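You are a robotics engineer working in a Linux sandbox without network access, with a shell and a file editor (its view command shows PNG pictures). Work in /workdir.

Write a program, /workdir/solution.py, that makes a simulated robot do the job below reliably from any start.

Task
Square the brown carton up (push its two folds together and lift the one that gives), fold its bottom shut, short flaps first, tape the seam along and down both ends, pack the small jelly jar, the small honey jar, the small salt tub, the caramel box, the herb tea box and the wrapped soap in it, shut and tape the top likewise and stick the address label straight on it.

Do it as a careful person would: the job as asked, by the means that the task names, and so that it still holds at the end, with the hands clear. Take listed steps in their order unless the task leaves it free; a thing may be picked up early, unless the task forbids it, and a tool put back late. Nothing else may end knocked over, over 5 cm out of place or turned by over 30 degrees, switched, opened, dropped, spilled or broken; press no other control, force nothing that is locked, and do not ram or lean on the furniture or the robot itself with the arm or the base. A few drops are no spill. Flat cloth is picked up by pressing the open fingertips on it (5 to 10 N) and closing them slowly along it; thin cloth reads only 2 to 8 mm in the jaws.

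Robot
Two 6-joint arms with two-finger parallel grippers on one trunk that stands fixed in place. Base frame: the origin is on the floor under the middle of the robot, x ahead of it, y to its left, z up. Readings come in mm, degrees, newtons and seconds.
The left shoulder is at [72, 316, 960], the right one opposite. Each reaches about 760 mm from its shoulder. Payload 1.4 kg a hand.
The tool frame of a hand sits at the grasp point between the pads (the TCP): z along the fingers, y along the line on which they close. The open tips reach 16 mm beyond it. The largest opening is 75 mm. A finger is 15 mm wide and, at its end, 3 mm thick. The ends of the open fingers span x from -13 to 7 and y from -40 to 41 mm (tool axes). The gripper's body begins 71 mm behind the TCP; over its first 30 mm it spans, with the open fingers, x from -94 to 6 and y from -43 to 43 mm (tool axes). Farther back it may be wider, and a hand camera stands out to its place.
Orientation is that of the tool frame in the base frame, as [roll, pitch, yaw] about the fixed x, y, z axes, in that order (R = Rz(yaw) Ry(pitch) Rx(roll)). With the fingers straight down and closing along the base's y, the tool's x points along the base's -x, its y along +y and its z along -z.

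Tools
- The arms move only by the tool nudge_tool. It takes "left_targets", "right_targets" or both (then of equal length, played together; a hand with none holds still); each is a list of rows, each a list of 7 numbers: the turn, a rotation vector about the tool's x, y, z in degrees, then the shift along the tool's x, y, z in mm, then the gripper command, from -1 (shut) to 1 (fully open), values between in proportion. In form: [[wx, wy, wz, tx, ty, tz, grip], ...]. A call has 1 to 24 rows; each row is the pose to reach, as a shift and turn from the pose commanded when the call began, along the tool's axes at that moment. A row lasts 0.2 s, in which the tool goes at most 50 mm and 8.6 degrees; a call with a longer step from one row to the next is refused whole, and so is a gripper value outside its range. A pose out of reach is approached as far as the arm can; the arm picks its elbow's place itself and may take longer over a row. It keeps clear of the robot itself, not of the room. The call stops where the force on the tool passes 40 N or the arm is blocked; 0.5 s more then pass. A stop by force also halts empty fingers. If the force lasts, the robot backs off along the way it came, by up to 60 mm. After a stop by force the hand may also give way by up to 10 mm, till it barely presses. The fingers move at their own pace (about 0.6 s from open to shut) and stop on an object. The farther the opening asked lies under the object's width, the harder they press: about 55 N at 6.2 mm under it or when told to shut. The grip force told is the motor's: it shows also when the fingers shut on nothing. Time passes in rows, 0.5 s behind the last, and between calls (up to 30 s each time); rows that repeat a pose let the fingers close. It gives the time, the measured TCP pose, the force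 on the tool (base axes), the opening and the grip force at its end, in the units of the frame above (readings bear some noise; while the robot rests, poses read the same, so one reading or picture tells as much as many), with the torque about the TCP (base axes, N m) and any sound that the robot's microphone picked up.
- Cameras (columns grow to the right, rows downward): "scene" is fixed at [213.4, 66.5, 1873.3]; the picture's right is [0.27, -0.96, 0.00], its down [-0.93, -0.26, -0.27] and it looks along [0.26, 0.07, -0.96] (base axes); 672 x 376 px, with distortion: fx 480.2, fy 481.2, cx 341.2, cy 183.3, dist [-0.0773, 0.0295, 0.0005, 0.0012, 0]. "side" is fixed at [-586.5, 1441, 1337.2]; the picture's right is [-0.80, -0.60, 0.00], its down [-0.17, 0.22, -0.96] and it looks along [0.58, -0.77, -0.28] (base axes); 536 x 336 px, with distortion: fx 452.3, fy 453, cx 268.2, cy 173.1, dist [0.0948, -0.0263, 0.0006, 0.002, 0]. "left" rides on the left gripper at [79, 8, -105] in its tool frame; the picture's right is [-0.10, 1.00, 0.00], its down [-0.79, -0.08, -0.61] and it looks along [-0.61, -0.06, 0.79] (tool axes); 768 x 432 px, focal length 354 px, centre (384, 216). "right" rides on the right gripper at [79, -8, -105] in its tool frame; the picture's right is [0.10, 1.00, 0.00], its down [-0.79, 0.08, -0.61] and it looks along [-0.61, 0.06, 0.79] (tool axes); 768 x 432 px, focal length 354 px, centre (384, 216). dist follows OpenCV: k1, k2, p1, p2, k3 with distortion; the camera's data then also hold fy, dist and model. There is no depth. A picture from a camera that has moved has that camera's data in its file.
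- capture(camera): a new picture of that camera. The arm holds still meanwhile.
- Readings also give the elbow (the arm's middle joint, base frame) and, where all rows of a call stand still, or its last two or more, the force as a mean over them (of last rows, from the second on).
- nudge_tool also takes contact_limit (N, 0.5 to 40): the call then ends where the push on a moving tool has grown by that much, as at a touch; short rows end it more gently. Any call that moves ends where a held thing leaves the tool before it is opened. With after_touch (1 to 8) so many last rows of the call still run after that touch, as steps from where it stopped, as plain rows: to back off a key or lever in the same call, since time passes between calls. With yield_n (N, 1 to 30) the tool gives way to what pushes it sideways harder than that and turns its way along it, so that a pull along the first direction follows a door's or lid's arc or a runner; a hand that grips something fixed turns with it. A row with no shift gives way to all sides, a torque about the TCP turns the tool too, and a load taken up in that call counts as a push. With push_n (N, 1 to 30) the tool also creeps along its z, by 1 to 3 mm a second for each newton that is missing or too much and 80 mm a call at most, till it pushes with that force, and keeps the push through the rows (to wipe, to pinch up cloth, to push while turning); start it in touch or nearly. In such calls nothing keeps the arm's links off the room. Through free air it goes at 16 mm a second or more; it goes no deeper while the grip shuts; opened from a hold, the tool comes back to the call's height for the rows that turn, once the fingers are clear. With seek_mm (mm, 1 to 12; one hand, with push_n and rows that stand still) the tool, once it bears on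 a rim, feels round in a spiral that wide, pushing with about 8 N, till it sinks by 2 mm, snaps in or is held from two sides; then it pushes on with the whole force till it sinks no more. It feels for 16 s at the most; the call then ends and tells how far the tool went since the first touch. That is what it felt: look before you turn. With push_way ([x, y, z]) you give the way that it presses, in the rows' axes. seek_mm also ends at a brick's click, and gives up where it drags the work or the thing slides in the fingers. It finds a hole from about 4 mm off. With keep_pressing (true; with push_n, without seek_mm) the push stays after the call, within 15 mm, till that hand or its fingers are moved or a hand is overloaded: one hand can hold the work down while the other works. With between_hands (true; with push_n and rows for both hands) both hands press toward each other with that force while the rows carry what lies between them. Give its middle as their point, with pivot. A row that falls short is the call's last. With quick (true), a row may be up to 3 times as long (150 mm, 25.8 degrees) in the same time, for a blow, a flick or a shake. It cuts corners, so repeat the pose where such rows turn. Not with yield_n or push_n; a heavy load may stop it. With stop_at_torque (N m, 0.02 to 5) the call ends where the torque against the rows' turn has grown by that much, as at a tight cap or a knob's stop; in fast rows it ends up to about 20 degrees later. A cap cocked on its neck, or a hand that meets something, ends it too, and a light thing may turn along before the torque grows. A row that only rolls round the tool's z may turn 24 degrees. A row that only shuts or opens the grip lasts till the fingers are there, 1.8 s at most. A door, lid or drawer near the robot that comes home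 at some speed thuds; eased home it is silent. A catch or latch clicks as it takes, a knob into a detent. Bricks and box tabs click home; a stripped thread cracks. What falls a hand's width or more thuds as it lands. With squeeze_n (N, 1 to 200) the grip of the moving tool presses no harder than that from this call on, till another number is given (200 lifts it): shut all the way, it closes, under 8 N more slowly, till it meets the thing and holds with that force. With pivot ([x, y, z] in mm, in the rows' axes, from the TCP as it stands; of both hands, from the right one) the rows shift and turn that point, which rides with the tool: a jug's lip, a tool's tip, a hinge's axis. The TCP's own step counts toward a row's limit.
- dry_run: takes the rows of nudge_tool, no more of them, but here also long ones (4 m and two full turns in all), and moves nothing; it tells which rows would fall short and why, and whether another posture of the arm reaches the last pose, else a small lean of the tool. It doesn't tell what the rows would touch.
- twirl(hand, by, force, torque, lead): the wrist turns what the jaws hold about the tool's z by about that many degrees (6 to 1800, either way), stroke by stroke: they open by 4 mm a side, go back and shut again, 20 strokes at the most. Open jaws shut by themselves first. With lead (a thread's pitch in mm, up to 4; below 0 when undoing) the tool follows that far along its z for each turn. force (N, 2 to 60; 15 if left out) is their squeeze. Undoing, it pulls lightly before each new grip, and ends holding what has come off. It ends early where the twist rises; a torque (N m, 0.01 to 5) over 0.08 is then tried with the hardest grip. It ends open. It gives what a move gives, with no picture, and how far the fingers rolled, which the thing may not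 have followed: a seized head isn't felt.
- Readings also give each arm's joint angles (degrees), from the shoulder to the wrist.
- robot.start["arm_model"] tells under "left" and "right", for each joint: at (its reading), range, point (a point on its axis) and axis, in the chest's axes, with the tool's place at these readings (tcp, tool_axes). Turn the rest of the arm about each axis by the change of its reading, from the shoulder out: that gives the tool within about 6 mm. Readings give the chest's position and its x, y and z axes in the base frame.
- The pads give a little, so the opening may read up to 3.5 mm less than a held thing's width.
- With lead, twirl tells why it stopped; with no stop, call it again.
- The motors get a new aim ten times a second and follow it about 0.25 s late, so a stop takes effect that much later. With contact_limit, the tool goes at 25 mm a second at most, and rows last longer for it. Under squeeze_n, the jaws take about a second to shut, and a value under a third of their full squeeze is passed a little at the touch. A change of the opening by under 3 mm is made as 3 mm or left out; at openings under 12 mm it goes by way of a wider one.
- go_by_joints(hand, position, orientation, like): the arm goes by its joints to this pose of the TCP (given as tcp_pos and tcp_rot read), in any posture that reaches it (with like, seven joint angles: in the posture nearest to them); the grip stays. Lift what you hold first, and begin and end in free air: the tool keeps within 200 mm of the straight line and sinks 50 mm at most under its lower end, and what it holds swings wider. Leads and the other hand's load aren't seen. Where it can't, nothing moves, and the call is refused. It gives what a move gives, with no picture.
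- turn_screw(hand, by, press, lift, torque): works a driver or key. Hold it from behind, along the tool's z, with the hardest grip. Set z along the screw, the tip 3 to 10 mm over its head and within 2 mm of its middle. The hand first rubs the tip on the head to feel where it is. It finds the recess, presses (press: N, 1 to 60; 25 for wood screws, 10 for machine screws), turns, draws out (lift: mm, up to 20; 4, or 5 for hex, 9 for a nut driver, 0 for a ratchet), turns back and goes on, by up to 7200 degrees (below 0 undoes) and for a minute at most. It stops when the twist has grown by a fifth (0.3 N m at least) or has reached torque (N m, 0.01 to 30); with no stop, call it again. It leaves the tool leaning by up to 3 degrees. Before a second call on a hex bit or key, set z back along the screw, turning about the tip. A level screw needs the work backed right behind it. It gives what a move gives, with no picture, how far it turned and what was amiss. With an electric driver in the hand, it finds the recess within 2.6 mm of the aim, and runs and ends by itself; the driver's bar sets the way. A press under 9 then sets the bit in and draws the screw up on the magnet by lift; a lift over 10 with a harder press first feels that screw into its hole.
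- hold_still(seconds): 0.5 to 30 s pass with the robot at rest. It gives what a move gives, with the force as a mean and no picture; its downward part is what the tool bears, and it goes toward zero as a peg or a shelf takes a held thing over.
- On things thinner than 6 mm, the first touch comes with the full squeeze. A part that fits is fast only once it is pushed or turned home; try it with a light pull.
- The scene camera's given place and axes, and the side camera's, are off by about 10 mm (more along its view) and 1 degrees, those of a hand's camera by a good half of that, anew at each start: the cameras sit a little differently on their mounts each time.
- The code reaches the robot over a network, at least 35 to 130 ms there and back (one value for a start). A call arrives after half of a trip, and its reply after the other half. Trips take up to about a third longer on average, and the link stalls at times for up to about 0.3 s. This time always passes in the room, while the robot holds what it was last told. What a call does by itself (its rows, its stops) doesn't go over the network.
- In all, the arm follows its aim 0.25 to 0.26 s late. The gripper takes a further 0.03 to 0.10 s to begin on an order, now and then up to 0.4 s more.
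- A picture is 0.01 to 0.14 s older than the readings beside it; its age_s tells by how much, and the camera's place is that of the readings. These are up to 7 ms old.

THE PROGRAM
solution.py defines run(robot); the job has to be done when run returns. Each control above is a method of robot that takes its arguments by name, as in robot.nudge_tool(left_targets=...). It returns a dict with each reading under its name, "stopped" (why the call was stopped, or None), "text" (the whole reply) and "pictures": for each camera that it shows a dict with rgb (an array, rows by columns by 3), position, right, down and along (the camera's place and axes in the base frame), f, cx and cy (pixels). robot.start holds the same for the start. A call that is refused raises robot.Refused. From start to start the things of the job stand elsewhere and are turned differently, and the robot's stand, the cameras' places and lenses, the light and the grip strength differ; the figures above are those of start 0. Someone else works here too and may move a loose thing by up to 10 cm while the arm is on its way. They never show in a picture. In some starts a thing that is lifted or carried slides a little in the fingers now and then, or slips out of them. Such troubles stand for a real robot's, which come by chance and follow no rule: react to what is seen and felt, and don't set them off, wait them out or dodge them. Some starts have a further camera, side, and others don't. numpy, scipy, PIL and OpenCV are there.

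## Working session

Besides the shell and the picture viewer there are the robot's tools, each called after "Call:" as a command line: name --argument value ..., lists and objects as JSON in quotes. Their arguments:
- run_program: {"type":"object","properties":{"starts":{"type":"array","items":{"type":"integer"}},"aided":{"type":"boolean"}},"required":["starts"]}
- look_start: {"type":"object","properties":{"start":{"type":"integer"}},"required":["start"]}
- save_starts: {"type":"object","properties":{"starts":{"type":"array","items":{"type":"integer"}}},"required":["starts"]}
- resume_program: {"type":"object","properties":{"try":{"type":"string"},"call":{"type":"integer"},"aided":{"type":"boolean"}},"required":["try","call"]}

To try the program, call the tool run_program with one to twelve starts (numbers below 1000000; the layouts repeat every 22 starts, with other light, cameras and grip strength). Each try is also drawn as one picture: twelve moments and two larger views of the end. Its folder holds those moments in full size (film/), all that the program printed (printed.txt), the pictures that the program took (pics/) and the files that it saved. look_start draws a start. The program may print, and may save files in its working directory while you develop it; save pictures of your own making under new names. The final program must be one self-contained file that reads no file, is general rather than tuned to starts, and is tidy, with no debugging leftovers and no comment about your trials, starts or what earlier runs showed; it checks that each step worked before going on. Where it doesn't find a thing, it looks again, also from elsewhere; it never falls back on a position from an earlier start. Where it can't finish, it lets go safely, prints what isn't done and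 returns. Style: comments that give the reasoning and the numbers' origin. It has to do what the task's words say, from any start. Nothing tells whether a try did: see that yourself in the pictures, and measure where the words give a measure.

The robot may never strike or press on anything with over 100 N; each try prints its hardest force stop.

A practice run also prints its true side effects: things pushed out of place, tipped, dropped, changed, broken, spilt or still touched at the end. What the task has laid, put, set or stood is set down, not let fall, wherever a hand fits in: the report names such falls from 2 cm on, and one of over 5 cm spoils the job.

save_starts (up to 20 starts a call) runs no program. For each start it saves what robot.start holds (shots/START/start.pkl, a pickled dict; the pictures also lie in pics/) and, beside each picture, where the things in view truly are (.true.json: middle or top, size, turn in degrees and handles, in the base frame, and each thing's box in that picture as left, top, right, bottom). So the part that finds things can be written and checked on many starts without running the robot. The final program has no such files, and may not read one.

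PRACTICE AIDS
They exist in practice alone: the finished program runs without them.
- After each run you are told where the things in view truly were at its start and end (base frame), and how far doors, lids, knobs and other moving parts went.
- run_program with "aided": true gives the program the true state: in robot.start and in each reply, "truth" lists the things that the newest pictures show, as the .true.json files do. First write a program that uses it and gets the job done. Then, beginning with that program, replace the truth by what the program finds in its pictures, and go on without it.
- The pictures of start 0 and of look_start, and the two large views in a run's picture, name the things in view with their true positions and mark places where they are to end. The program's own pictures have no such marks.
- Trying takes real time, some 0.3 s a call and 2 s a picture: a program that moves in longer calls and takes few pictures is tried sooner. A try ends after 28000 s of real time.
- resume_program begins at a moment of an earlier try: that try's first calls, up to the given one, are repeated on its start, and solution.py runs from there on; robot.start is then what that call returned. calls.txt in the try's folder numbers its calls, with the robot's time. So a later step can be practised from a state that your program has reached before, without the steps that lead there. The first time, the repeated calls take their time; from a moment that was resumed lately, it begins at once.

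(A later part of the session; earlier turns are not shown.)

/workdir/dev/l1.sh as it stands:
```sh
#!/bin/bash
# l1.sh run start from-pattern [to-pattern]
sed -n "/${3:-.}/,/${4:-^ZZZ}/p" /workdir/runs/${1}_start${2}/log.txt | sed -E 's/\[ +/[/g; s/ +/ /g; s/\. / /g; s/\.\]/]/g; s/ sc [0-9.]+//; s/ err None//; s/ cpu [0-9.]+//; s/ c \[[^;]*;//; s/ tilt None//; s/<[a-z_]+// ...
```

```bash
cd /workdir; cat src/g_open.py
```

```text
# =====================================================================================
# Making room, squaring the carton up and standing it on its top flaps
# =====================================================================================
def fixtures(bot):
    return bot.obstacles(bot.carton, *bot.items)


STEEPER = V(0, 7, 14)  # near the robot's body, the hand has to lean more


def flap_grip(carton, side=-1, steeper=0):
    """Where and how the left hand holds the near short flap, or the right hand the right long one.

    It leans along the flap, so that it can do so before and after a quarter turn, and holds so far
    toward one corner that the fingers' flared roots stay clear of the flap at the other.
    """
    flap, off, lean = (1, 43 + steeper / 3, 35 + steeper) if side < 0 else (3, 15, 15)
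    middle, _, axes = carton.panels(carton.x)[1][flap]
    run, reach, face = axes.T
    return middle + reach * 31 - run * off, frame(-reach * cosd(lean) - run * sind(lean), -side * face)


def flap_way(carton, side, steeper):
    """The poses by which the open fingers go onto the flap. Where that is level, they come down in front of it."""
    (grip, R), out = flap_grip(carton, side, steeper), carton.placed(carton.x)[3]
    if out[2] > 0.5:
        return [(grip + out * 55, R), (grip, R)]
    lean = rot(R[:, 1], 8 - steeper / 3) @ R
    return [(grip + out * 34 + Z * height, lean) for height in (130, 70, 12)] + [(grip, R)]


def rate_flap_ways(bot, arm, cartons, blocks):
    """For each carton, the merits of the ways onto its flap with the three leans of STEEPER."""
    ways = [flap_way(carton, arm.side, steeper) for carton in cartons for steeper in STEEPER]
    return rate_poses(bot, arm, sum(ways, []), 45, blocks).reshape(len(cartons), len(STEEPER), -1).min(-1)


def rate_poses(bot, arm, poses, gap, blocks):
    """The merit of single poses (TCP, tool axes), where a want of room or reach counts threefold."""
    ps, Rs = (V(*part)[:, None] for part in zip(*poses))
    merit = bot.rate(arm, ps, Rs, gap, blocks, other=((), ()))
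    return merit + 2 * np.minimum(merit - 20, 0)


def rate_room(xs, points, blocks, enough):
    gaps = V(*[distance(local(x, points), blocks).min() for x in xs])
    return np.minimum(gaps, enough) + 10 * np.minimum(gaps - 12, 0)


def choose_places(bot):
    """Where the carton stands for each piece of work.

    For taping, the seam has to run at about -32 degrees: then the gun reaches both ends and the left hand still fits
    beside it. Each place is the one near the best for the arms that the board, the feeder and the table's edge leave.
    """
    L, R, blocks = bot.left, bot.right, bot.obstacles(bot.carton, bot.gun, *bot.items)
    xs, bot.places = grid(np.arange(420, 541, 10), np.arange(-155, 41, 10), (-28, -32, -36, -40)), {}
    free = rate_room(xs, rim(130, 82, 40), blocks[1:], 30) - 0.6 * np.maximum(0, bot.edge + 100 - xs[:, 0])

    def choose(work, best, *ratings):
        merit = free - 0.12 * norm((xs - best) * V(1, 1, 6)) + sum(ratings)
        bot.places[work] = xs[merit.argmax()]

    def rate(arm, pose, gap):
        return rate_poses(bot, arm, map(pose, cartons), gap, blocks)

    for end, state, best in (('bottom', 'on flaps', (470, -45, -32)), ('top', 'upright', (500, -55, -32))):
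        cartons = [Carton((*x, 90, 0, 0, 0, 0), state) for x in xs]
        in_the_way = np.maximum(0, 0.08 * xs[:, 1] - xs[:, 2] - 29)  # beyond that line, the left arm is in the gun's way
        choose(end, best, -3 * in_the_way, rate(R, lambda c: gun_hand(c, END + 15, DOWN, 96), 24),
               rate(R, lambda c: gun_hand(c, -END, DOWN, 38), 24), rate(R, first_pinch, 75) * (end == 'bottom'))
        choose('folding ' + end, bot.places[end], rate(L, flap_grip, 20), rate(L, sweep_end, 75))
    choose('packing', (460, 5, -32), rate(L, flap_grip, 20), 0.3 * rate(R, lambda c: flap_grip(c, 1), 20))


def standing_zone(bot):
    """What the carton sweeps as it is swung round at its places."""
    return [block(local(x, 0 * X), (125, 125, 99), rot(Z, turn)) for x in bot.places.values() for turn in (0, 30, 60)]


def choose_flat_place(bot):
    """Where the sheet is squared up: both hands get at its folds, and then the left one at a flap."""
    L, R, blocks = bot.left, bot.right, fixtures(bot)
    xs = grid(np.arange(420, 541, 15), np.arange(-125, 41, 15), (-114, -106, -98, -90, -82))
    merit = rate_room(xs, np.r_[rim(185, 127, 10), rim(140, 90, 10)], blocks[1:], 25) - 0.06 * norm((xs - V(470, -70, -98)) * V(1, 1, 3))
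    merit -= np.maximum(0, bot.edge + 70 + 185 * abs(cosd(xs[:, 2])) - xs[:, 0])
    for arm, A, at, gap in ((L, tool(5, -35), (-205, 0, 25), 0), (R, tool(5), (205, 0, 25), 0),
                            (R, tool(25, -10), (10, 0, 142), 0), (R, tool(22, 35), (-70, 0, 125), 75)):
        poses = [(local(x, at + rot(Z, 90) @ A @ -TIP), rot(Z, x[2] + 90) @ A) for x in xs]
        merit += rate_poses(bot, arm, poses, gap, blocks)
    tubes = [Carton((*local(x, -75 * X)[:2], x[2], 90, 0, 0, 0, 0), 'lying') for x in xs]
    bot.flat_place = xs[(merit + 1.5 * rate_flap_ways(bot, L, tubes, blocks).max(1)).argmax()]


def drag_way(bot):
    """Poses of the sheet from where it lies to its place, bent round what stands in the way."""
    t, blocks = np.linspace(0, 1, 9)[:, None], fixtures(bot)[1:]
    straight = bot.carton.x + (bot.flat_place - bot.carton.x) * t

    def merit(bend):
        room = V(*[distance(local(x, rim(185, 127, 10)), blocks).min() for x in straight + 4 * t * (1 - t) * bend])
        return np.minimum(room, 15).sum() - 0.1 * norm(bend * V(1, 1, 3))

    return straight + 4 * t * (1 - t) * max(grid((-50, -25, 0, 25), (-40, 0, 40), (-10, 0, 10)), key=merit)


def work_zone(bot, way):
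    """Where no goods may stand: the sheet's way, the hands at its folds, and the carton as it is swung round."""
    zone = [block(local(x, 0 * X), (190, 132, 99), rot(Z, x[2])) for x in way]
    zone.append(block(local(bot.flat_place, (-35, 0, 0)), (265, 135, 99), rot(Z, bot.flat_place[2])))
    zone.append(block(local(bot.flat_place, (-185, -200, 0)), (55, 100, 99), rot(Z, bot.flat_place[2])))
    return zone + standing_zone(bot)


def make_room(bot):
    zone = work_zone(bot, drag_way(bot))
    for _ in range(12):
        items = [item for item in bot.items if distance(item.p, zone) < 30]
        if not items:
            return
        set_aside(bot, easiest(bot, items), zone)


def drag(bot):
    """Slides the sheet to its place under two fingertips. They press with 5 N, which takes 1.6 N to drag."""
    sheet, spots = bot.carton, V((-85, -25, 12), (85, -25, 13))
    for enough in (22, 22, 30, 45, 60):
        watch(bot, *bot.arms)
        follow(bot, sheet, None, *bot.arms)
        if norm((sheet.x - bot.flat_place) * V(1, 1, 3)) < enough:
            return
        make_room(bot)
        paths = V(*[local(x, spots) for x in drag_way(bot)]).swapaxes(0, 1)
        for arm, path in zip(bot.arms, paths):
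            Rs = V(*[tool(ahead, 12 * arm.side, yaw=yaw * arm.side) for ahead in range(0, 50, 10) for yaw in (0, 20)])
            merit = bot.rate(arm, path[None] - (Rs @ TIP)[:, None], Rs[:, None], 0, fixtures(bot)) - 10 * Rs[:, 0, 2]
            bot.go(arm, path[0] + Z * 50, Rs[merit.argmax()], -1, point=TIP)
        if follow(bot, sheet, None, *bot.arms) > 25:
            continue
        bot.move_both(*[(path[0] + Z * 5,) for path in paths], point=TIP, step=20)
        bot.move_both(*[(path[0], None, None, -5 * Z) for path in paths], point=TIP, rows=2)
        for i in (*range(1, 9), 8, 8):
            pulls = unit(paths[:, i] - paths[:, i - 1] + 1e-6) * 1.6 * (i < 8)
            bot.play({arm: arm.steer((path[i], None, None, pull - 5 * Z), most=9, rows=2, rolling=True, slack=4)
                      for arm, path, pull in zip(bot.arms, paths, pulls)})
        bot.move_both(*[(arm.at(TIP), None, None, -Z) for arm in bot.arms], point=TIP, rows=2)
        bot.move_both(*[(path[-1] + Z * 70, None, None, 0 * X) for path in paths], point=TIP, rows=4)
    raise Failed('the flat carton could not be slid into reach')


CAP = V(-3, -10, 2)  # where a corner of the carton sits between the open fingers


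def open_tube(bot, most):
    """Pushes the folds together and lifts the right one, which gives, up and over. Tells whether it gave.

    The folds are round and only give when the left finger bears low on its fold and the right one high.
    The left finger is the stop; the right one pushes along the diagonal, ever less as the tube opens.
    """
    L, R, sheet = bot.left, bot.right, bot.carton
    for _ in range(3):
        a, yaw = toward(sheet.x[2]), sheet.x[2] + 90
        stop = sheet.p - a * 185
        bot.go(L, stop - a * 22 + Z * 50, tool(5, -35, yaw=yaw), -1, point=TIP)
        bot.go(R, stop + a * 392 + Z * 50, tool(5, yaw=yaw), -1, point=TIP)
        if follow(bot, sheet, None, L, R) < 8:
            break
    a = toward(sheet.x[2])
    stop = sheet.p - a * 185

    def corner(angle):
        return stop + a * (LONG + SHORT * cosd(angle)) + Z * (CARD + SHORT * sind(angle))

    def push(angle, force, offset, left_axes=None, right_axes=None, point=TIP):
        diagonal = unit(stop - corner(angle)) * force
        return bot.play({L: L.plan([(None, left_axes, None, -diagonal * LEVEL - Z)], TIP, rows=4),
                         R: R.plan([(corner(angle) + offset, right_axes, None, diagonal)], point, rows=4)})

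    def raise_fold(angle, force):
        ran = push(angle, force, 4 * a - 10 * Z, tool(5, -max(35, angle - 62), yaw=yaw), tool(5 + angle / 5, -angle / 10, yaw=yaw))
        return ran and abs(norm(L.at(TIP) - R.at(TIP)) - norm(corner(angle) - stop) - 6) < 20

    bot.move_both((stop - a * 15 + Z * 5,), (stop + a * 385 + Z * 2,), point=TIP, rows=3)
    bot.move_both((stop - a * 3 + Z * 5, None, None, 3 * a - 2 * Z),
                  (stop + a * 373 + Z * 2, None, None, -3 * a - Z), point=TIP, rows=3)
    bot.move_both((None, None, None, 12 * a - 3 * Z), (None, None, None, -12 * a - Z), point=TIP, rows=3)
    bot.move(R, stop + a * 373 + Z * 25, force=-12 * a, point=TIP, rows=3)
    if not (all(bot.move_both((None, None, None, force * a - 3 * Z), (None, None, None, -force * a), point=TIP, rows=2)
                for force in np.linspace(12, most, 4)[1:])
            and all(raise_fold(*step) for step in ((13, 18), (22, 14), (32, 12), (45, 9), (60, 7)))):
        bot.move_both(*[(arm.at(TIP), None, None, 0 * X) for arm in bot.arms], point=TIP, rows=4)
        lift(bot, L, R)
        return False
    for step in ((75, 5), (90, 4), (100, 3)):
        raise_fold(*step)
    # The card springs back to about 50 degrees. From there the open fingers cap the corner and press it right over.
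    bot.play({R: R.plan([(corner(angle) + 4 * a - 10 * Z, None, None, 0 * X) for angle in (85, 70, 55, 40)]
                        + [(corner(40) + 30 * a + 40 * Z,)], TIP, step=15)})
    bot.move(R, corner(48) + 30 * a + 40 * Z, tool(15, 35, yaw=yaw), 1, point=CAP)
    bot.move(R, corner(48) + 4 * a + 4 * Z, point=CAP, step=15)
    for angle, force in ((60, 5), (75, 4), (90, 3)):
        push(angle, force, 4 * a + 4 * Z, point=CAP)
    bot.play({L: L.plan([(None, None, None, a - Z)], TIP, rows=4),
              R: R.plan([(corner(105) + 4 * a + 4 * Z, None, None, -a - 7 * Z)], CAP, rows=4)})
    clear = stop - a * 90 + Z * 130
    bot.move(L, clear, L.reaching(tool(5, -30, yaw=yaw), clear, point=TIP), force=0 * X, point=TIP)
    bot.play({R: R.plan([(corner(angle) + 4 * a + 4 * Z, tool(22, 35, yaw=yaw), None, -8 * Z) for angle in (120, 135)],
                        CAP, step=10)})
    bot.call('hold_still', seconds=15)  # the creases take a set with time
    bot.play({R: R.plan([(corner(angle) + 4 * a + 4 * Z, None, None, 0 * X) for angle in (120, 105, 90)]
                        + [(corner(85) + 50 * a + 60 * Z,)], CAP, step=10)})
    recognise(bot, Carton((*(stop + a * (LONG / 2 + 12))[:2], sheet.x[2], 80, 0, 0, 0, 0), 'lying'), sheet)
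    return bot.carton is not sheet


def square_up(bot):
    choose_places(bot)
    make_gun_handy(bot)
    choose_flat_place(bot)
    LOG('places', bot.flat_place, *bot.places.values(), bot.gun.x.round(), bot.gun_home)
    for most in (24, 22, 26, 24):  # newtons; the creases differ, and much more counts as a blocked arm
        drag(bot)
        if open_tube(bot, most):
            return
    raise Failed('the carton did not open')


def seize_flap(bot, arm):
    """Shuts the hand on its flap. Tells how much steeper than usual it leans."""
    carton = bot.carton

    def steeper():
        return STEEPER[(np.minimum(rate_flap_ways(bot, arm, [carton], bot.room)[0], 26) - STEEPER / 5).argmax()]

    for _ in range(3):
        hover(bot, carton, lambda: {arm: flap_way(carton, arm.side, steeper())[0]}, 0.2, also=[bot.other(arm)])
        more = steeper()
        *way, grip = flap_way(carton, arm.side, more)
        if bot.play({arm: arm.plan(way)}) and bot.move(arm, *grip, step=12):
            bot.play({arm: arm.plan([(None, None, -1)])}, squeeze_n=200)
            if 1 < arm.gap < 8:
                return more
        let_go(bot, arm)
    raise Failed('the flap was missed')


def let_go(bot, arm):
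    """Opens the fingers on a flap and draws them off it."""
    bot.move(arm, grip=0, force=0 * X)
    clear = arm.aim[0] + bot.carton.placed(bot.carton.x)[3] * 50
    bot.move(arm, clear, arm.reaching(arm.aim[1], clear), step=25)


def stand(bot, arm, place, state):
    """The hand takes a flap and swings the carton to this place, with the flaps at work on top. It keeps its hold."""
    carton, steeper = bot.carton, seize_flap(bot, arm)
    (grip, R), middle = flap_grip(carton, arm.side, steeper), carton.placed(carton.x)[0]
    arm.load = 1.2, R.T @ (middle - grip)
    goal = Carton(np.r_[place, carton.x[3:]], state)
    turn, ways = rotvec(flap_grip(goal, arm.side, steeper)[1] @ R.T), []
    end, bulk = goal.placed(goal.x)[0], np.concatenate(carton.parts(carton.x)) - middle
    for t in np.linspace(0, 1, 6):
        T = rv(turn * t)
        p = (middle + (end - middle) * t) * LEVEL + Z * (TABLE + 25 - 15 * t - (bulk @ T[2]).min())
        ways.append((p + T @ (grip - middle), T @ R))
    swung = bot.play({arm: arm.plan(ways, step=25, turn=5)})
    arm.load = None
    if swung and arm.gap > 1:
        bot.move(arm, end + T @ (grip - middle) - Z * 3, step=8)
        bot.move(arm, *arm.pose())  # wherever it has come down, the hand neither carries nor presses it
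        bot.things[0] = bot.carton = goal
        return True
    bot.move(arm, grip=0)
    bot.move(arm, arm.aim[0] - arm.aim[1][:, 2] * 45, step=15)
    recognise(bot, carton, goal)
    return False


def stand_on_flaps(bot):
    """Ends with the near flap in the left hand. Folding turns the carton by about 4 degrees, which is allowed for."""
    place = bot.places['folding bottom'] - 4 * Z
    for _ in range(3):
        if bot.carton.state != 'lying':
            return slide(bot, place)
        if stand(bot, bot.left, place, 'on flaps'):
            return
    raise Failed('the carton could not be stood up')


def slide(bot, place):
    """The left hand takes the near flap and slides the carton to this place, which takes up to 5 N when it is full."""
    L, carton = bot.left, bot.carton
    seize_flap(bot, L)
    for _ in range(4):
        change = place - carton.x[:3]
        if norm(change * V(1, 1, 4)) < 20:
            return
        (p, R), middle = L.pose(), carton.p
        bot.creep(L, [(middle + change * LEVEL * t + T @ (p - middle), T @ R, None, 0 * X)
                      for t in np.linspace(0, 1, 3 + int(norm(change * V(1, 1, 4)) / 15))[1:]
                      for T in [rot(Z, change[2] * t)]], 0 * X, most=8, rows=2)
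        bot.move(L, *L.pose(), force=0 * X)
        carton.x[:3] = place
        follow(bot, carton, None, bot.right)
```

```bash
cd /workdir; dev/l1.sh 096 1 "CKPT fold" | head -70; echo ======; dev/l1.sh 094 11 "CKPT near" "CKPT long" | head -50; grep -n CKPT runs/094_start11/log.txt
```

```text
CKPT fold call 138 t 232
#139 go | r [588 -130 1015] e[0 -1 2] f[0.9 0.4 -0.6] g0
 saw carton [472 -39 -35 90 -2 1 1 3] moved 6 sup 0.88/143 cin [475, -43, 891] yaw -35.0; bb=-1 lb=-1 bw=90 lw=90 rw=90
#142 fold_far | r [588 -122 952] e[0 -1 -7] f[-0.7 -0 1.5] g0
#143 fold_far | r [573 -112 957] e[-3 0 -2] f[-1.4 0.2 1.2] g0 | l [354 -21 958] e[2 2 1] f[1.4 -0.6 0.3] g3
#144 fold_far | r [560 -104 956] e[-1 -2 -1] f[-2.3 0.8 0.5] g0 | l [351 -19 958] e[-1 3 0] f[2.2 -1.6 0.3] g3
#145 fold_far | r [552 -97 954] e[4 -5 1] f[-3.3 1.5 0.7] g0 | l [351 -19 958] e[-2 3 0] f[2.1 -1.9 0.2] g3
#146 fold_far | r [538 -85 944] e[2 -1 0] f[-3.5 1.7 0.9] g0 | l [350 -18 958] e[-2 4 0] f[3 -2.5 0.1] g3
#147 fold_far | r [529 -79 938] e[4 -2 5] f[-4.2 2.2 -0.3] g0 | l [350 -18 958] e[-2 4 0] f[3.5 -2.8 0 ] g3
#148 fold_far | r [517 -68 923] e[-2 4 1] f[-2.7 1.5 -1.7] g0 | l [350 -18 958] e[-2 4 0] f[3.2 -2.8 0.1] g3
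#149 fold_far | r [512 -66 911] e[-4 3 2] f[-0.1 1 -3.6] g0 | l [351 -18 958] e[-2 3 0] f[2 -2 0.2] g3
#150 fold_far | r [511 -67 891] e[-2 1 -4] f[1.1 0.3 -4 ] g0 | l [350 -19 958] e[-2 3 0] f[0.2 -1.1 0.6] g3
#151 fold_far | r [513 -69 880] e[-1 0 -2] f[2 -0.2 -4.2] g0 | l [349 -19 958] e[-3 3 0] f[0.2 -0.4 0.6] g3
#152 fold_far | r [519 -72 872] e[1 -1 2] f[3.9 -0.3 -5.5] g0 | l [351 -20 958] e[-1 2 0] f[-0.4 0.3 0.6] g3
#153 fold_far | r [577 -114 912] e[0 -2 0] f[-0.1 0 -0.7] g0 | l [353 -21 958] e[1 2 0] f[0.3 -0.2 0.6] g3
#154 fold_short | l [353 -20 958] e[1 2 0] f[0.3 -0.3 0.5] g38
#155 lift | l [353 -21 1005] e[0 1 -3] f[-0.3 1.4 1.8] g38
 glance [472 -39 -35 90 63 1 1 3] moved 0 sup 0.53/274 cin [476, -40, 891] yaw -34.0; bb=-1 rb=60 bw=90 rw=90
#159 fold_near | l [395 79 990] e[-1 -1 -4] f[0.2 0.4 1.5] g75 | r [577 -115 912] e[0 -2 0] f[-0.1 0.1 -0.7] g0
#160 fold_near | l [401 75 950] e[0 -1 0] f[0.5 0 -1 ] g75 | r [576 -113 884] e[0 -1 1] f[1.7 0.9 -3.5] g0
#161 fold_near | l [414 66 950] e[1 -1 1] f[1.3 -0.7 -0.8] g75 | r [577 -113 884] e[1 0 2] f[0.1 1.4 -4.6] g0
#162 fold_near | l [425 60 950] e[1 1 1] f[2.6 -1.9 -1.7] g75 | r [578 -113 885] e[1 0 2] f[-1 2 -5.7] g0
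#163 fold_near | l [435 52 945] e[-2 2 1] f[2.5 -2 -2.4] g75 | r [579 -113 885] e[2 0 3] f[-1.5 2.1 -5.8] g0
#164 fold_near | l [444 45 938] e[-3 1 -2] f[2.7 -2.2 -2.4] g75 | r [579 -113 886] e[2 0 3] f[-1.6 2.3 -6.3] g0
#165 fold_near | l [451 41 926] e[0 0 -4] f[2.7 -1.9 -1.4] g75 | r [578 -113 885] e[2 0 3] f[-1.7 2.3 -6.3] g0
#166 fold_near | l [453 40 922] e[3 -1 4] f[2.1 -1.8 -2.5] g75 | r [578 -113 885] e[1 0 2] f[-0.9 1.7 -5 ] g0
#167 fold_near | l [455 38 921] e[7 -5 12] f[0.5 -0.9 -5 ] g74 | r [578 -112 884] e[1 0 2] f[0 0.9 -3.6] g0
#168 fold_near | l [442 47 898] e[-3 2 -3] f[-0.8 0.4 -6.2] g75 | r [574 -114 881] e[-2 -1 -1] f[1.1 0.6 -2.5] g0
#169 fold_near | l [441 51 893] e[0 3 -3] f[-1.3 0.4 -6.7] g75 | r [574 -114 881] e[-2 -1 -1] f[1.1 0.6 -2.5] g0
 TRUE cin [457, -35, 891] yaw -41.0; bb=-1 lb=114 rb=60 bw=93 lw=87 rw=87
#171 fold_near | r [530 -77 937] e[0 3 -3] f[-1.1 -0.6 1.4] g0
#172 fold_near | r [520 -75 924] e[0 -1 -1] f[-0.8 -0.3 1.6] g0
#173 fold_near | r [509 -77 904] e[-6 -7 -8] f[-0.8 -0.1 -1.2] g0
#174 fold_near | r [510 -71 900] e[-3 -3 0] f[1.6 1.1 -4 ] g0
#175 fold_near | r [513 -68 896] e[0 0 6] f[3.7 1.8 -6.7] g0
 TRUE cin [458, -27, 891] yaw -39.0; lb=134 rb=95 bw=93 lw=87 rw=87
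CKPT twist call 176 t 267
#177 twist_left | l [473 66 915] e[20 2 14] f[-20.1 0.9 0.8] g52
#178 lift | r [515 -75 978] e[2 -7 -2] f[-2.6 0.2 3.1] g0
#179 twist_left | l [469 44 918] e[16 -19 17] f[-8 2.8 -9.1] g52
 TRUE cin [458, -54, 909] yaw -48.0; bb=18 lb=131 rb=98 bw=93 lw=87 rw=87
FAILED twist the long flap is not in the fingers
======
CKPT near call 134 t 194
#135 fold_near | l [348 -16 958] e[-2 1 1] f[0.6 -0.1 0.5] g38
#136 lift | l [350 -16 1003] e[0 1 -4] f[0.3 0.5 1.1] g38
#137 fold_near | l [382 87 990] e[0 0 -3] f[0.1 0.3 1.6] g75
#138 fold_near | l [388 83 952] e[1 0 2] f[0.3 -0 -1.9] g75 | r [579 -84 882] e[-5 -1 0] f[1.8 1 -3.7] g0
#139 fold_near | l [402 75 950] e[2 -2 0] f[1.1 -0.3 -0.8] g75 | r [580 -84 883] e[-4 0 1] f[0.3 1.5 -5.1] g0
#140 fold_near | l [410 70 948] e[-2 -1 -1] f[2.8 -0.7 -0.1] g75 | r [581 -84 884] e[-3 0 2] f[-0.5 1.9 -6.1] g0
#141 fold_near | l [424 66 944] e[-3 2 0] f[3.4 -0.9 -1.1] g75 | r [583 -85 884] e[-1 -2 2] f[-1.3 2.1 -6.2] g0
#142 fold_near | l [433 60 936] e[-4 2 -3] f[3.7 -1 -1.1] g75 | r [583 -85 884] e[-1 -2 2] f[-1.7 2.2 -6.5] g0
#143 fold_near | l [441 57 926] e[-1 1 -3] f[4.3 -1.4 -1.6] g75 | r [583 -85 884] e[-1 -2 2] f[-1.8 2.3 -6.8] g0
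#144 fold_near | l [443 56 921] e[1 1 2] f[3.9 -1.6 -4 ] g75 | r [583 -85 884] e[-1 -2 2] f[-1.2 2.1 -6.2] g0
#145 fold_near | l [446 53 917] e[4 -2 8] f[3.5 -2.2 -7.1] g74 | r [583 -85 884] e[-1 -2 2] f[-0.6 1.8 -5.5] g0
#146 fold_near | l [449 53 910] e[9 -4 8] f[1.9 -1.6 -9.1] g75 | r [582 -85 883] e[-2 -2 1] f[-0.4 1.5 -4.9] g0
#147 fold_near | l [438 60 897] e[2 1 1] f[-0.3 -0.4 -8.2] g74 | r [579 -86 879] e[-4 -3 -3] f[0.8 0.6 -2.2] g0
 TRUE cin [463, -24, 891] yaw -30.0; bb=-1 lb=105 rb=62 bw=93 lw=87 rw=87
#149 fold_near | r [535 -55 939] e[1 3 -1] f[-1.7 -1 1.7] g0
#150 fold_near | r [522 -55 923] e[0 -3 -2] f[-0.8 -0.1 1.7] g0
#151 fold_near | r [510 -55 906] e[-7 -6 -6] f[0.2 0.7 -2.6] g0
#152 fold_near | r [510 -53 898] e[-4 -5 -1] f[2.1 1.9 -4.5] g0
#153 fold_near | r [513 -49 885] e[-1 -1 -5] f[2.1 2.1 -4.7] g0
 TRUE cin [463, -23, 891] yaw -30.0; fb=-1 lb=107 rb=106 bw=93 lw=87 rw=87
CKPT twist call 154 t 212
#155 twist_left | l [447 68 901] e[3 -7 1] f[-2.7 0.8 -6.6] g8
 TRUE cin [473, -29, 891] yaw -29.0; bb=55 fb=-1 lb=106 rb=108 bw=93 lw=87 rw=87
#157 lift | r [515 -49 978] e[0 -1 -2] f[-1.8 -0.4 2.4] g0
#158 twist_left | l [448 69 903] e[3 -7 4] f[-0.3 0.6 -9.6] g4
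 saw carton [478 -35 -32 88 86 89 35 2] moved inf sup 0.72/112 cin [472, -30, 891] yaw -29.0; bb=35 fb=-1 lb=94 rb=88 bw=92 lw=88
CKPT long call 165 t 219
CKPT near2 call 479 t 676
#480 fold_near | l [398 -21 881] e[-2 1 0] f[0.2 -1.3 -0.7] g37
#481 lift | l [399 -21 929] e[-2 2 -2] f[0.4 0.1 0.9] g38
#482 fold_near | l [428 78 918] e[0 0 -4] f[0.4 -0 1.3] g75
#483 fold_near | l [433 75 878] e[0 0 0] f[0.4 -0.2 -2.7] g75 | r [618 -102 814] e[-3 1 3] f[2.3 1 -4.5] g0
#484 fold_near | l [446 68 876] e[1 0 -1] f[1.5 -0.8 -0.5] g75 | r [619 -100 814] e[-2 2 4] f[0.9 1.5 -5.8] g0
#485 fold_near | l [455 63 874] e[-2 2 -2] f[3.1 -1.8 -0.4] g75 | r [619 -101 815] e[-1 1 4] f[-0.1 2 -7 ] g0
#486 fold_near | l [472 53 879] e[0 -1 6] f[3.7 -2.6 -2.4] g75 | r [620 -101 815] e[-1 1 5] f[-0.5 2.3 -7.5] g0
#487 fold_near | l [484 46 868] e[2 -2 1] f[3.1 -2 -3 ] g74 | r [620 -101 815] e[-1 1 5] f[-0.6 2.4 -7.8] g0
#488 fold_near | l [493 42 856] e[7 -3 -2] f[2.1 -1.1 -1.6] g75 | r [620 -101 814] e[-1 1 4] f[-0.2 2 -6.9] g0
#489 fold_near | l [495 42 854] e[7 -3 7] f[0.4 -0.3 -2.4] g74 | r [618 -100 813] e[-2 2 2] f[1.4 0.8 -4.1] g0
#490 fold_near | l [491 44 840] e[4 -1 3] f[-1.2 0.5 -3.5] g75 | r [619 -102 813] e[-2 0 2] f[1.9 0.7 -3.6] g0
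#491 fold_near | l [486 47 833] e[2 1 4] f[-2 0.6 -6.3] g75 | r [619 -102 812] e[-2 1 2] f[1.9 0.7 -3.6] g0
#492 fold_near | l [480 50 825] e[-1 2 0] f[-1.6 -0.2 -7.7] g74 | r [619 -102 812] e[-2 0 2] f[1.9 0.7 -3.6] g0
 TRUE cin [516, -36, 728] yaw 149.0; lb=90 bt=-1 lt=52 rt=105 bw=92 lw=88 rw=88
#494 fold_near | r [572 -73 866] e[0 1 -3] f[-1.3 -0.6 2 ] g0
#495 fold_near | r [566 -71 858] e[5 -3 5] f[-1 -0 1.5] g0
#496 fold_near | r [545 -72 834] e[-9 -6 -5] f[1.1 1 -4.9] g0
#497 fold_near | r [545 -70 817] e[-7 -5 -10] f[1.8 1.7 -5 ] g0
#498 fold_near | r [547 -65 814] e[-5 -1 -4] f[2.7 2.1 -5.1] g0
 TRUE cin [516, -35, 728] yaw 149.0; lb=90 bt=-1 ft=-2 lt=101 rt=112 lw=88 rw=88
CKPT twist2 call 499 t 696
1:CKPT survey call 0 t 0
24:CKPT room call 32 t 33
36:CKPT drag call 42 t 70
51:CKPT open call 61 t 95
93:CKPT stand call 107 t 163
102:CKPT fold call 118 t 179
118:CKPT near call 134 t 194
139:CKPT twist call 154 t 212
145:CKPT long call 165 t 219
173:CKPT seal call 194 t 253
235:CKPT turn call 322 t 433
242:CKPT right call 348 t 466
255:CKPT pack call 364 t 488
350:CKPT slide call 448 t 647
363:CKPT fold2 call 463 t 661
379:CKPT near2 call 479 t 676
400:CKPT twist2 call 499 t 696
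406:CKPT long2 call 508 t 703
```

```bash
cd /workdir; for s in 5 15 18; do echo == $s; grep places runs/096_start$s/log.txt | cut -c1-200; dev/l1.sh 096 $s "CKPT stand" | head -24; done; echo == 9;  dev/l1.sh 096 9 "CKPT fold" | awk 'NR>16' | head -70
```

```text
== 5
places [ 435. -110. -106.] [ 490. -125.  -36.] [430. -85. -36.] [ 490. -125.  -36.] [ 450. -105.  -36.] [440.   5. -32.] [ 523. -451.   47.] [ 525.2 -435.2   37.7]
CKPT stand call 145 t 232
#146 go | l [327 109 869] e[0 3 -1] f[0.9 -0.6 -0.4] g45 CLEAR1
 saw carton [449 -19 -99 93 1 3 -2 -0] moved 2 sup 0.80/378 cin [404, -20, 799] yaw -98.0; bb=5 bw=87 lw=93 rw=93
 ! 150 left hand : row 3 (row 3: the arm would meet the robot's body; short by 9.0 mm and 0.0 degrees)
#150 seize_flap | l [328 109 818] e[0 0 0] f[2 -1.1 -2.7] g45 CLEAR-4
#151 let_go | l [328 110 817] e[0 2 0] f[-0.2 -0.1 0.6] g38 CLEAR-5
 ! 152 left hand : row 1 (row 1: the arm would meet the robot's body; short by 12.0 mm and 0.0 degrees)
#152 let_go | l [314 114 817] e[0 0 0] f[-3 0.7 6.1] g38 CLEAR-42
 dq [-3.2 0.1 -1 2.5 -0.6 -0 ]
#153 go | l [329 109 871] e[1 3 0] f[-1.7 -0 3.6] g45 CLEAR-10
 anchored [-2.3 -0.4 -0.9 1.3 -0.7 -0.5] 245
 saw carton [448 -20 -99 93 2 3 1 0] moved 1 sup 0.75/328 cin [404, -20, 799] yaw -98.0; bb=5 bw=86 lw=94 rw=94
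 ! 158 left hand : row 3 (row 3: the arm would meet the robot's body; short by 10.0 mm and 0.0 degrees)
#158 seize_flap | l [328 108 818] e[0 0 0] f[1 -0.4 -1.7] g45 CLEAR-4
#159 let_go | l [328 110 818] e[0 1 0] f[-0.6 0 1 ] g38 CLEAR-4
 ! 160 left hand : row 1 (row 1: the arm would meet the robot's body; short by 7.0 mm and 0.0 degrees)
#160 let_go | l [316 110 818] e[0 0 0] f[-1.7 0.8 3.3] g38 CLEAR-42
#161 go | l [327 108 872] e[-1 2 1] f[-1.1 0.4 2.2] g45 CLEAR-9
 anchored [-1.3 -0.9 -0.2 0.9 -0.2 -0.2] 250
 saw carton [449 -19 -99 93 1 4 5 1] moved 1 sup 0.81/363 cin [404, -20, 799] yaw -98.0; bb=5 bw=86 lw=94 rw=94
 ! 166 left hand : row 3 (row 3: the arm would meet the robot's body; short by 11.0 mm and 0.0 degrees)
#166 seize_flap | l [327 106 820] e[0 0 0] f[0.9 -0.2 -1 ] g45 CLEAR-5
#167 let_go | l [327 107 820] e[0 1 0] f[-0.2 -0.1 0.5] g38 CLEAR-6
 ! 168 left hand : row 2 (row 2: the arm would meet the robot's body; short by 18.0 mm and 0.0 degrees)
== 15
places [465.  -5. -98.] [480. -45. -32.] [480. -45. -32.] [500. -55. -32.] [500. -55. -32.] [460.   5. -32.] [ 581. -380.   56.] [ 581.6 -349.2   45.3]
CKPT stand call 118 t 196
#119 go | l [345 215 869] e[1 1 -1] f[1 -0.1 -1.3] g45
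 saw carton [477 93 -96 92 1 1 -0 1] moved 9 sup 0.82/470 cin [435, 94, 798] yaw -96.0; lt=1 bw=88 lw=92
#123 seize_flap | l [354 216 757] e[1 -1 1] f[2.2 -0.5 -3.1] g45
#124 seize_flap | l [388 213 744] e[1 0 -1] f[2.1 -0.1 -1.7] g45
#125 seize_flap | l [390 213 745] e[2 0 0] f[0.8 0.1 -1 ] g0
#126 let_go | l [390 214 745] e[2 1 0] f[0.7 0.1 -0.9] g38
#127 let_go | l [336 219 744] e[-1 1 -1] f[-3.9 0.5 5.7] g38
#128 go | l [352 217 872] e[-1 0 -2] f[1 0.1 -1.2] g45
 saw carton [486 91 -102 88 -1 6 2 4] moved 9 sup 0.82/430 cin [447, 99, 798] yaw -101.0; bb=1 lb=-1 lt=1 bw=92 lw=88
#132 seize_flap | l [377 223 757] e[3 -1 1] f[-1.5 0.8 1.1] g45
#133 seize_flap | l [408 218 744] e[0 1 -1] f[2.6 0.2 -1.9] g45
#134 seize_flap | l [410 218 744] e[1 1 -1] f[1.6 0.3 -1.6] g0
#135 let_go | l [411 218 744] e[2 0 -1] f[1.1 0.3 -1.5] g38
#136 let_go | l [359 229 745] e[0 1 0] f[-3.7 0.1 4.3] g38
#137 go | l [373 224 872] e[-1 -1 -2] f[0.6 -0.2 -1.5] g45
 saw carton [498 82 -106 85 -1 6 1 5] moved 14 sup 0.85/444 cin [458, 97, 798] yaw -105.0; bb=1 lt=1 bw=95 lw=85
#141 seize_flap | l [396 225 755] e[0 -1 0] f[2.3 -0.1 -3.5] g45
#142 seize_flap | l [430 216 743] e[0 -1 -2] f[3.1 -0.1 -3 ] g45
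#143 seize_flap | l [430 216 743] e[0 -1 -2] f[2.3 0 -2.1] g0
#144 let_go | l [430 216 743] e[0 -1 -2] f[1.9 0.1 -1.7] g38
#145 let_go | l [380 231 743] e[-2 1 -1] f[-5.6 0.7 6.9] g38
FAILED stand the flap was missed
== 18
places [465. -65. -98.] [480. -45. -32.] [470. -35. -32.] [490. -85. -36.] [480. -75. -36.] [460.   5. -32.] [ 466. -523.   40.] None
CKPT stand call 141 t 229
#142 go | l [338 132 870] e[-2 0 -1] f[2.1 -0.4 -3.6] g45
 saw carton [471 15 -94 92 0 1 2 -1] moved 3 sup 0.80/495 cin [427, 13, 798] yaw -95.0; lt=1 bw=88 lw=92
#146 seize_flap | l [340 134 751] e[-2 0 -1] f[1.9 -0.4 -3.2] g45
#147 seize_flap | l [376 133 740] e[-1 2 -1] f[2.2 -0.3 -3.3] g45
#148 seize_flap | l [377 132 740] e[1 1 -1] f[1.7 -0.3 -2.4] g0
#149 let_go | l [378 132 740] e[2 1 -1] f[1.2 -0.2 -1.9] g38
 ! 150 left hand : row 3 (row 3: the arm would meet the robot's body; short by 6.0 mm and 0.0 degrees)
#150 let_go | l [330 134 740] e[0 0 0] f[-1.7 0.4 4 ] g38
 ! 151 left hand : row 1 (row 1: the arm would meet the robot's body; short by 23.0 mm and 1.0 degrees)
#151 go | l [330 134 742] e[0 0 0] f[-2.7 0.8 5 ] g45 CLEAR-1
 ! 152 left hand : row 1 (row 1: the arm would meet the robot's body; short by 24.0 mm and 1.0 degrees)
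#152 go | l [330 134 742] e[0 0 0] f[-4.1 1.2 7 ] g45 CLEAR-1
 ! 153 left hand : row 1 (row 1: the arm would meet the robot's body; short by 24.0 mm and 1.0 degrees)
#153 go | l [330 134 742] e[0 0 0] f[-4.1 1.2 7 ] g45 CLEAR-1
FAILED stand the left arm was stopped on its way
== 9
#179 lift | l [335 -13 1009] e[1 1 -2] f[0.1 0.6 1.2] g38
 glance [450 -39 -35 92 63 -0 -3 6] moved 0 sup 0.36/122 cin [454, -38, 891] yaw -35.0; bb=-1 lb=-1 rb=64 bw=89 rw=91
#183 fold_near | l [376 79 992] e[2 -1 -2] f[0.1 0.2 2.9] g74 | r [555 -114 915] e[1 -1 2] f[0.8 0.4 -1.6] g0
#184 fold_near | l [379 77 955] e[0 1 5] f[0.5 -0.4 -3.2] g74 | r [551 -114 882] e[-4 -1 -1] f[2.5 1.2 -3.8] g0
#185 fold_near | l [394 66 951] e[3 -2 2] f[1.2 -1.5 -3.4] g74 | r [551 -112 883] e[-3 1 1] f[0.8 1.9 -5.8] g0
#186 fold_near | l [401 61 946] e[-1 0 -3] f[2.4 -2 -2.9] g74 | r [552 -112 883] e[-3 1 0] f[-0.2 2.2 -6.4] g0
#187 fold_near | l [412 55 942] e[-4 3 -2] f[3 -2.4 -3.2] g74 | r [554 -114 883] e[-1 -1 1] f[-1 2.3 -6 ] g0
#188 fold_near | l [419 48 934] e[-6 2 -5] f[3.3 -2.1 -1.9] g74 | r [554 -114 883] e[-1 -1 1] f[-1.3 2.5 -6.5] g0
#189 fold_near | l [430 42 927] e[0 0 -3] f[3.8 -2.1 -1.3] g74 | r [554 -114 884] e[0 -1 1] f[-1.8 2.7 -6.9] g0
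#190 fold_near | l [433 40 923] e[4 -3 4] f[3.2 -1.9 -2.5] g74 | r [554 -114 883] e[-1 -2 1] f[-1.1 2.2 -5.9] g0
#191 fold_near | l [436 39 921] e[9 -6 12] f[1.3 -0.8 -5.2] g74 | r [553 -115 882] e[-2 -2 0] f[0 1.5 -4.2] g0
#192 fold_near | l [432 44 904] e[8 -3 2] f[-1.5 1.4 -5.9] g75 | r [550 -116 876] e[-4 -3 -6] f[0.4 0.5 -1.3] g0
#193 fold_near | l [411 61 880] e[-9 11 -15] f[-1.9 1 -5.6] g75 | r [549 -116 876] e[-5 -3 -6] f[1.1 0.6 -1.6] g0
 TRUE cin [411, -26, 891] yaw -50.0; bb=-2 lb=126 rb=63 bw=93 lw=87 rw=87
#195 fold_near | r [513 -91 939] e[5 -9 -1] f[-3 0.7 2.4] g0
#196 fold_near | r [510 -91 940] e[12 -16 14] f[-2.9 3.8 0.7] g0
#197 fold_near | r [510 -84 936] e[17 -13 23] f[-1.3 7.2 -8.1] g0
#198 fold_near | r [516 -78 938] e[25 -8 37] f[0.9 11.1 -15.4] g0
#199 fold_near | r [517 -75 933] e[26 -6 41] f[2.1 12.6 -18.9] g0
#200 press_down | r [518 -74 934] e[27 -5 42] f[2.7 11.9 -19.3] g0
#201 press_down | r [517 -75 932] e[26 -6 40] f[2.5 11.1 -19.3] g0
#202 press_down | r [517 -75 932] e[26 -5 40] f[2.7 10.7 -19.4] g0
#203 press_down | r [517 -75 932] e[26 -5 40] f[2.9 10.4 -19.6] g0
 TRUE cin [361, 5, 892] yaw -73.0; bb=-2 lb=125 rb=63 bt=3 bw=93 lw=87
#205 lift | l [421 52 994] e[1 3 -3] f[-2 1.3 2.9] g74 | r [491 -71 987] e[2 -2 -3] f[-2.2 -1 3 ] g0
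 glance [450 -39 -35 92 63 45 -3 6] moved 0 sup 0.09/34 cin [335, 13, 889] yaw -87.0; bb=-1 lb=73 rb=63 bw=93 lw=87 rw=87
#209 fold_near | l [375 82 994] e[0 2 1] f[-0.2 0.1 -0.8] g74 | r [555 -114 912] e[0 -1 -1] f[1.8 0.7 -2 ] g0
#210 fold_near | l [397 79 969] e[16 3 19] f[-0.9 -2.4 -9.1] g75 | r [550 -115 877] e[-4 -2 -5] f[2.1 1 -2.6] g0
#211 fold_near | l [389 60 932] e[-1 -8 -18] f[-0.5 -0.3 1.1] g74 | r [542 -113 868] e[-12 -1 -14] f[0.9 0.8 -2.1] g0
#212 fold_near | l [408 51 957] e[5 -9 8] f[0.1 0.2 -0.5] g74 | r [541 -113 868] e[-13 -1 -14] f[1 0.6 -1.7] g0
#213 fold_near | l [419 51 944] e[3 -1 -1] f[-0.1 0.4 -0.7] g74 | r [544 -113 870] e[-10 0 -12] f[1.1 0.2 -0.8] g0
#214 fold_near | l [423 49 935] e[-2 3 -4] f[0 0.1 -0.2] g74 | r [544 -114 869] e[-10 -1 -13] f[0.9 0.1 -0.5] g0
#215 fold_near | l [428 45 921] e[-2 3 -8] f[0.1 0.4 1.9] g74 | r [544 -114 869] e[-10 -1 -13] f[0.9 0.1 -0.5] g0
#216 fold_near | l [426 45 917] e[-3 2 -1] f[0.3 0.1 0.9] g74 | r [544 -114 869] e[-10 -1 -13] f[0.9 0.1 -0.6] g0
#217 fold_near | l [420 52 920] e[-7 7 12] f[2.1 -3.3 -6.6] g74 | r [544 -114 869] e[-10 -1 -13] f[0.9 0.1 -0.6] g0
#218 fold_near | l [409 66 906] e[-13 19 5] f[5.8 -9.7 -16.7] g75 | r [531 -112 858] e[-22 1 -23] f[0.3 0.6 -1.8] g0
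#219 fold_near | l [400 62 873] e[-19 12 -22] f[3 -4.9 -6.5] g74 | r [511 -113 841] e[-41 -1 -39] f[-0.2 1.1 -2.1] g0
 TRUE cin [409, 22, 894] yaw -104.0; bb=2 fb=-79 lb=127 rb=63 bw=87 lw=93 rw=93
#221 fold_near | r [513 -85 940] e[5 -3 0] f[-2.8 -0.3 2.2] g0
#222 fold_near | r [507 -83 940] e[10 -9 14] f[-1.5 2.3 -0.4] g0
#223 fold_near | r [498 -84 925] e[6 -13 13] f[0.5 4.8 -7.8] g0
 ! 224 stopped in row 1 (right hand): the force on the tool passed its limit at 52 N (the readings are from after the stop); the commanded pose is now the measured one 
#224 fold_near | r [499 -81 911] e[0 0 0] f[0 0 0] g0
#225 fold_near | r [501 -78 910] e[11 -8 19] f[2.4 2.4 -7.6] g0
#226 press_down | r [502 -76 911] e[12 -7 20] f[3.9 5.1 -12.3] g0
#227 press_down | r [501 -72 911] e[11 -2 20] f[5.4 7.1 -16.3] g0
#228 press_down | r [501 -71 911] e[11 -2 20] f[5.8 7.5 -17.3] g0
#229 press_down | r [501 -71 911] e[11 -2 20] f[6 7.5 -17.3] g0
 TRUE cin [416, 42, 891] yaw -100.0; bb=6 fb=-86 lb=119 rb=63 bw=87 lw=93 rw=93
#231 lift | l [420 47 1009] e[0 -1 12] f[1.7 -0.7 -1.8] g74 | r [483 -64 981] e[-6 5 -9] f[-1 -2.2 4.3] g0
 glance [450 -39 -35 92 63 45 -3 6] moved 0 sup 0.07/30 cin [391, 55, 891] yaw -102.0; bb=2 fb=-50 lb=74 rb=58 bw=88 lw=92 rw=92
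#235 fold_near | l [374 82 1007] e[-1 2 13] f[0.9 -0.9 -6.5] g74 | r [545 -106 903] e[-9 6 -9] f[2.5 -0.6 -1.4] g0
#236 fold_near | l [381 76 964] e[1 0 14] f[1.3 -1.2 -8.7] g74 | r [538 -107 866] e[-17 6 -16] f[2.5 -0.4 -1.4] g0
#237 fold_near | l [400 62 951] e[8 -6 1] f[0.8 -1.7 -5.8] g74 | r [518 -104 848] e[-35 9 -34] f[1.4 -0.6 -1.1] g0
#238 fold_near | l [413 53 952] e[10 -7 3] f[0.5 -1.4 -5.2] g74 | r [517 -104 847] e[-36 8 -34] f[1.3 -0.9 -0.5] g0
#239 fold_near | l [417 51 941] e[1 -1 -3] f[0.1 -0.8 -4.8] g74 | r [527 -104 851] e[-27 8 -31] f[0.6 -1.9 2.1] g0
#240 fold_near | l [424 48 938] e[-1 3 -1] f[0.1 -1.1 -5.2] g74 | r [530 -105 853] e[-23 7 -29] f[0.1 -2.1 2.9] g0
#241 fold_near | l [425 47 922] e[-4 4 -7] f[1 -1.7 -4 ] g74 | r [530 -105 853] e[-23 7 -29] f[0.2 -2.1 2.8] g0
#242 fold_near | l [422 47 915] e[-7 4 -3] f[1.2 -1.9 -3.5] g74 | r [530 -105 853] e[-23 7 -29] f[0.2 -2.1 2.8] g0
#243 fold_near | l [423 47 913] e[-4 2 5] f[1.3 -2.7 -6.7] g74 | r [531 -105 853] e[-23 7 -29] f[0.1 -2.2 2.9] g0
#244 fold_near | l [425 48 911] e[2 1 10] f[1.9 -4.1 -12.5] g73 | r [527 -104 852] e[-26 8 -30] f[0.3 -1.5 1.2] g0
#245 fold_near | l [427 47 913] e[6 -2 16] f[2.5 -5.3 -15.6] g73 | r [510 -105 842] e[-42 7 -39] f[1 -0.7 -0.8] g0
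#246 press_down | l [426 47 912] e[6 -2 15] f[3.1 -5.9 -14.7] g73
#247 press_down | l [425 46 911] e[5 -3 14] f[3.5 -6.2 -13.8] g73
#248 press_down | l [425 46 911] e[5 -3 14] f[4 -6.5 -13.3] g73
#249 press_down | l [425 46 910] e[5 -3 13] f[4.2 -6.4 -12.7] g73
 TRUE cin [395, 51, 891] yaw -103.0; bb=-1 fb=-65 lb=81 rb=66 bw=87 lw=93 rw=93
#251 fold_near | r [499 -76 932] e[-8 5 -7] f[-0.2 -1.8 2.7] g0
#252 fold_near | r [495 -74 922] e[-1 0 -3] f[0 -1.6 3.4] g0
#253 fold_near | r [486 -75 910] e[-6 -4 -2] f[3.5 0 -3.5] g0
```

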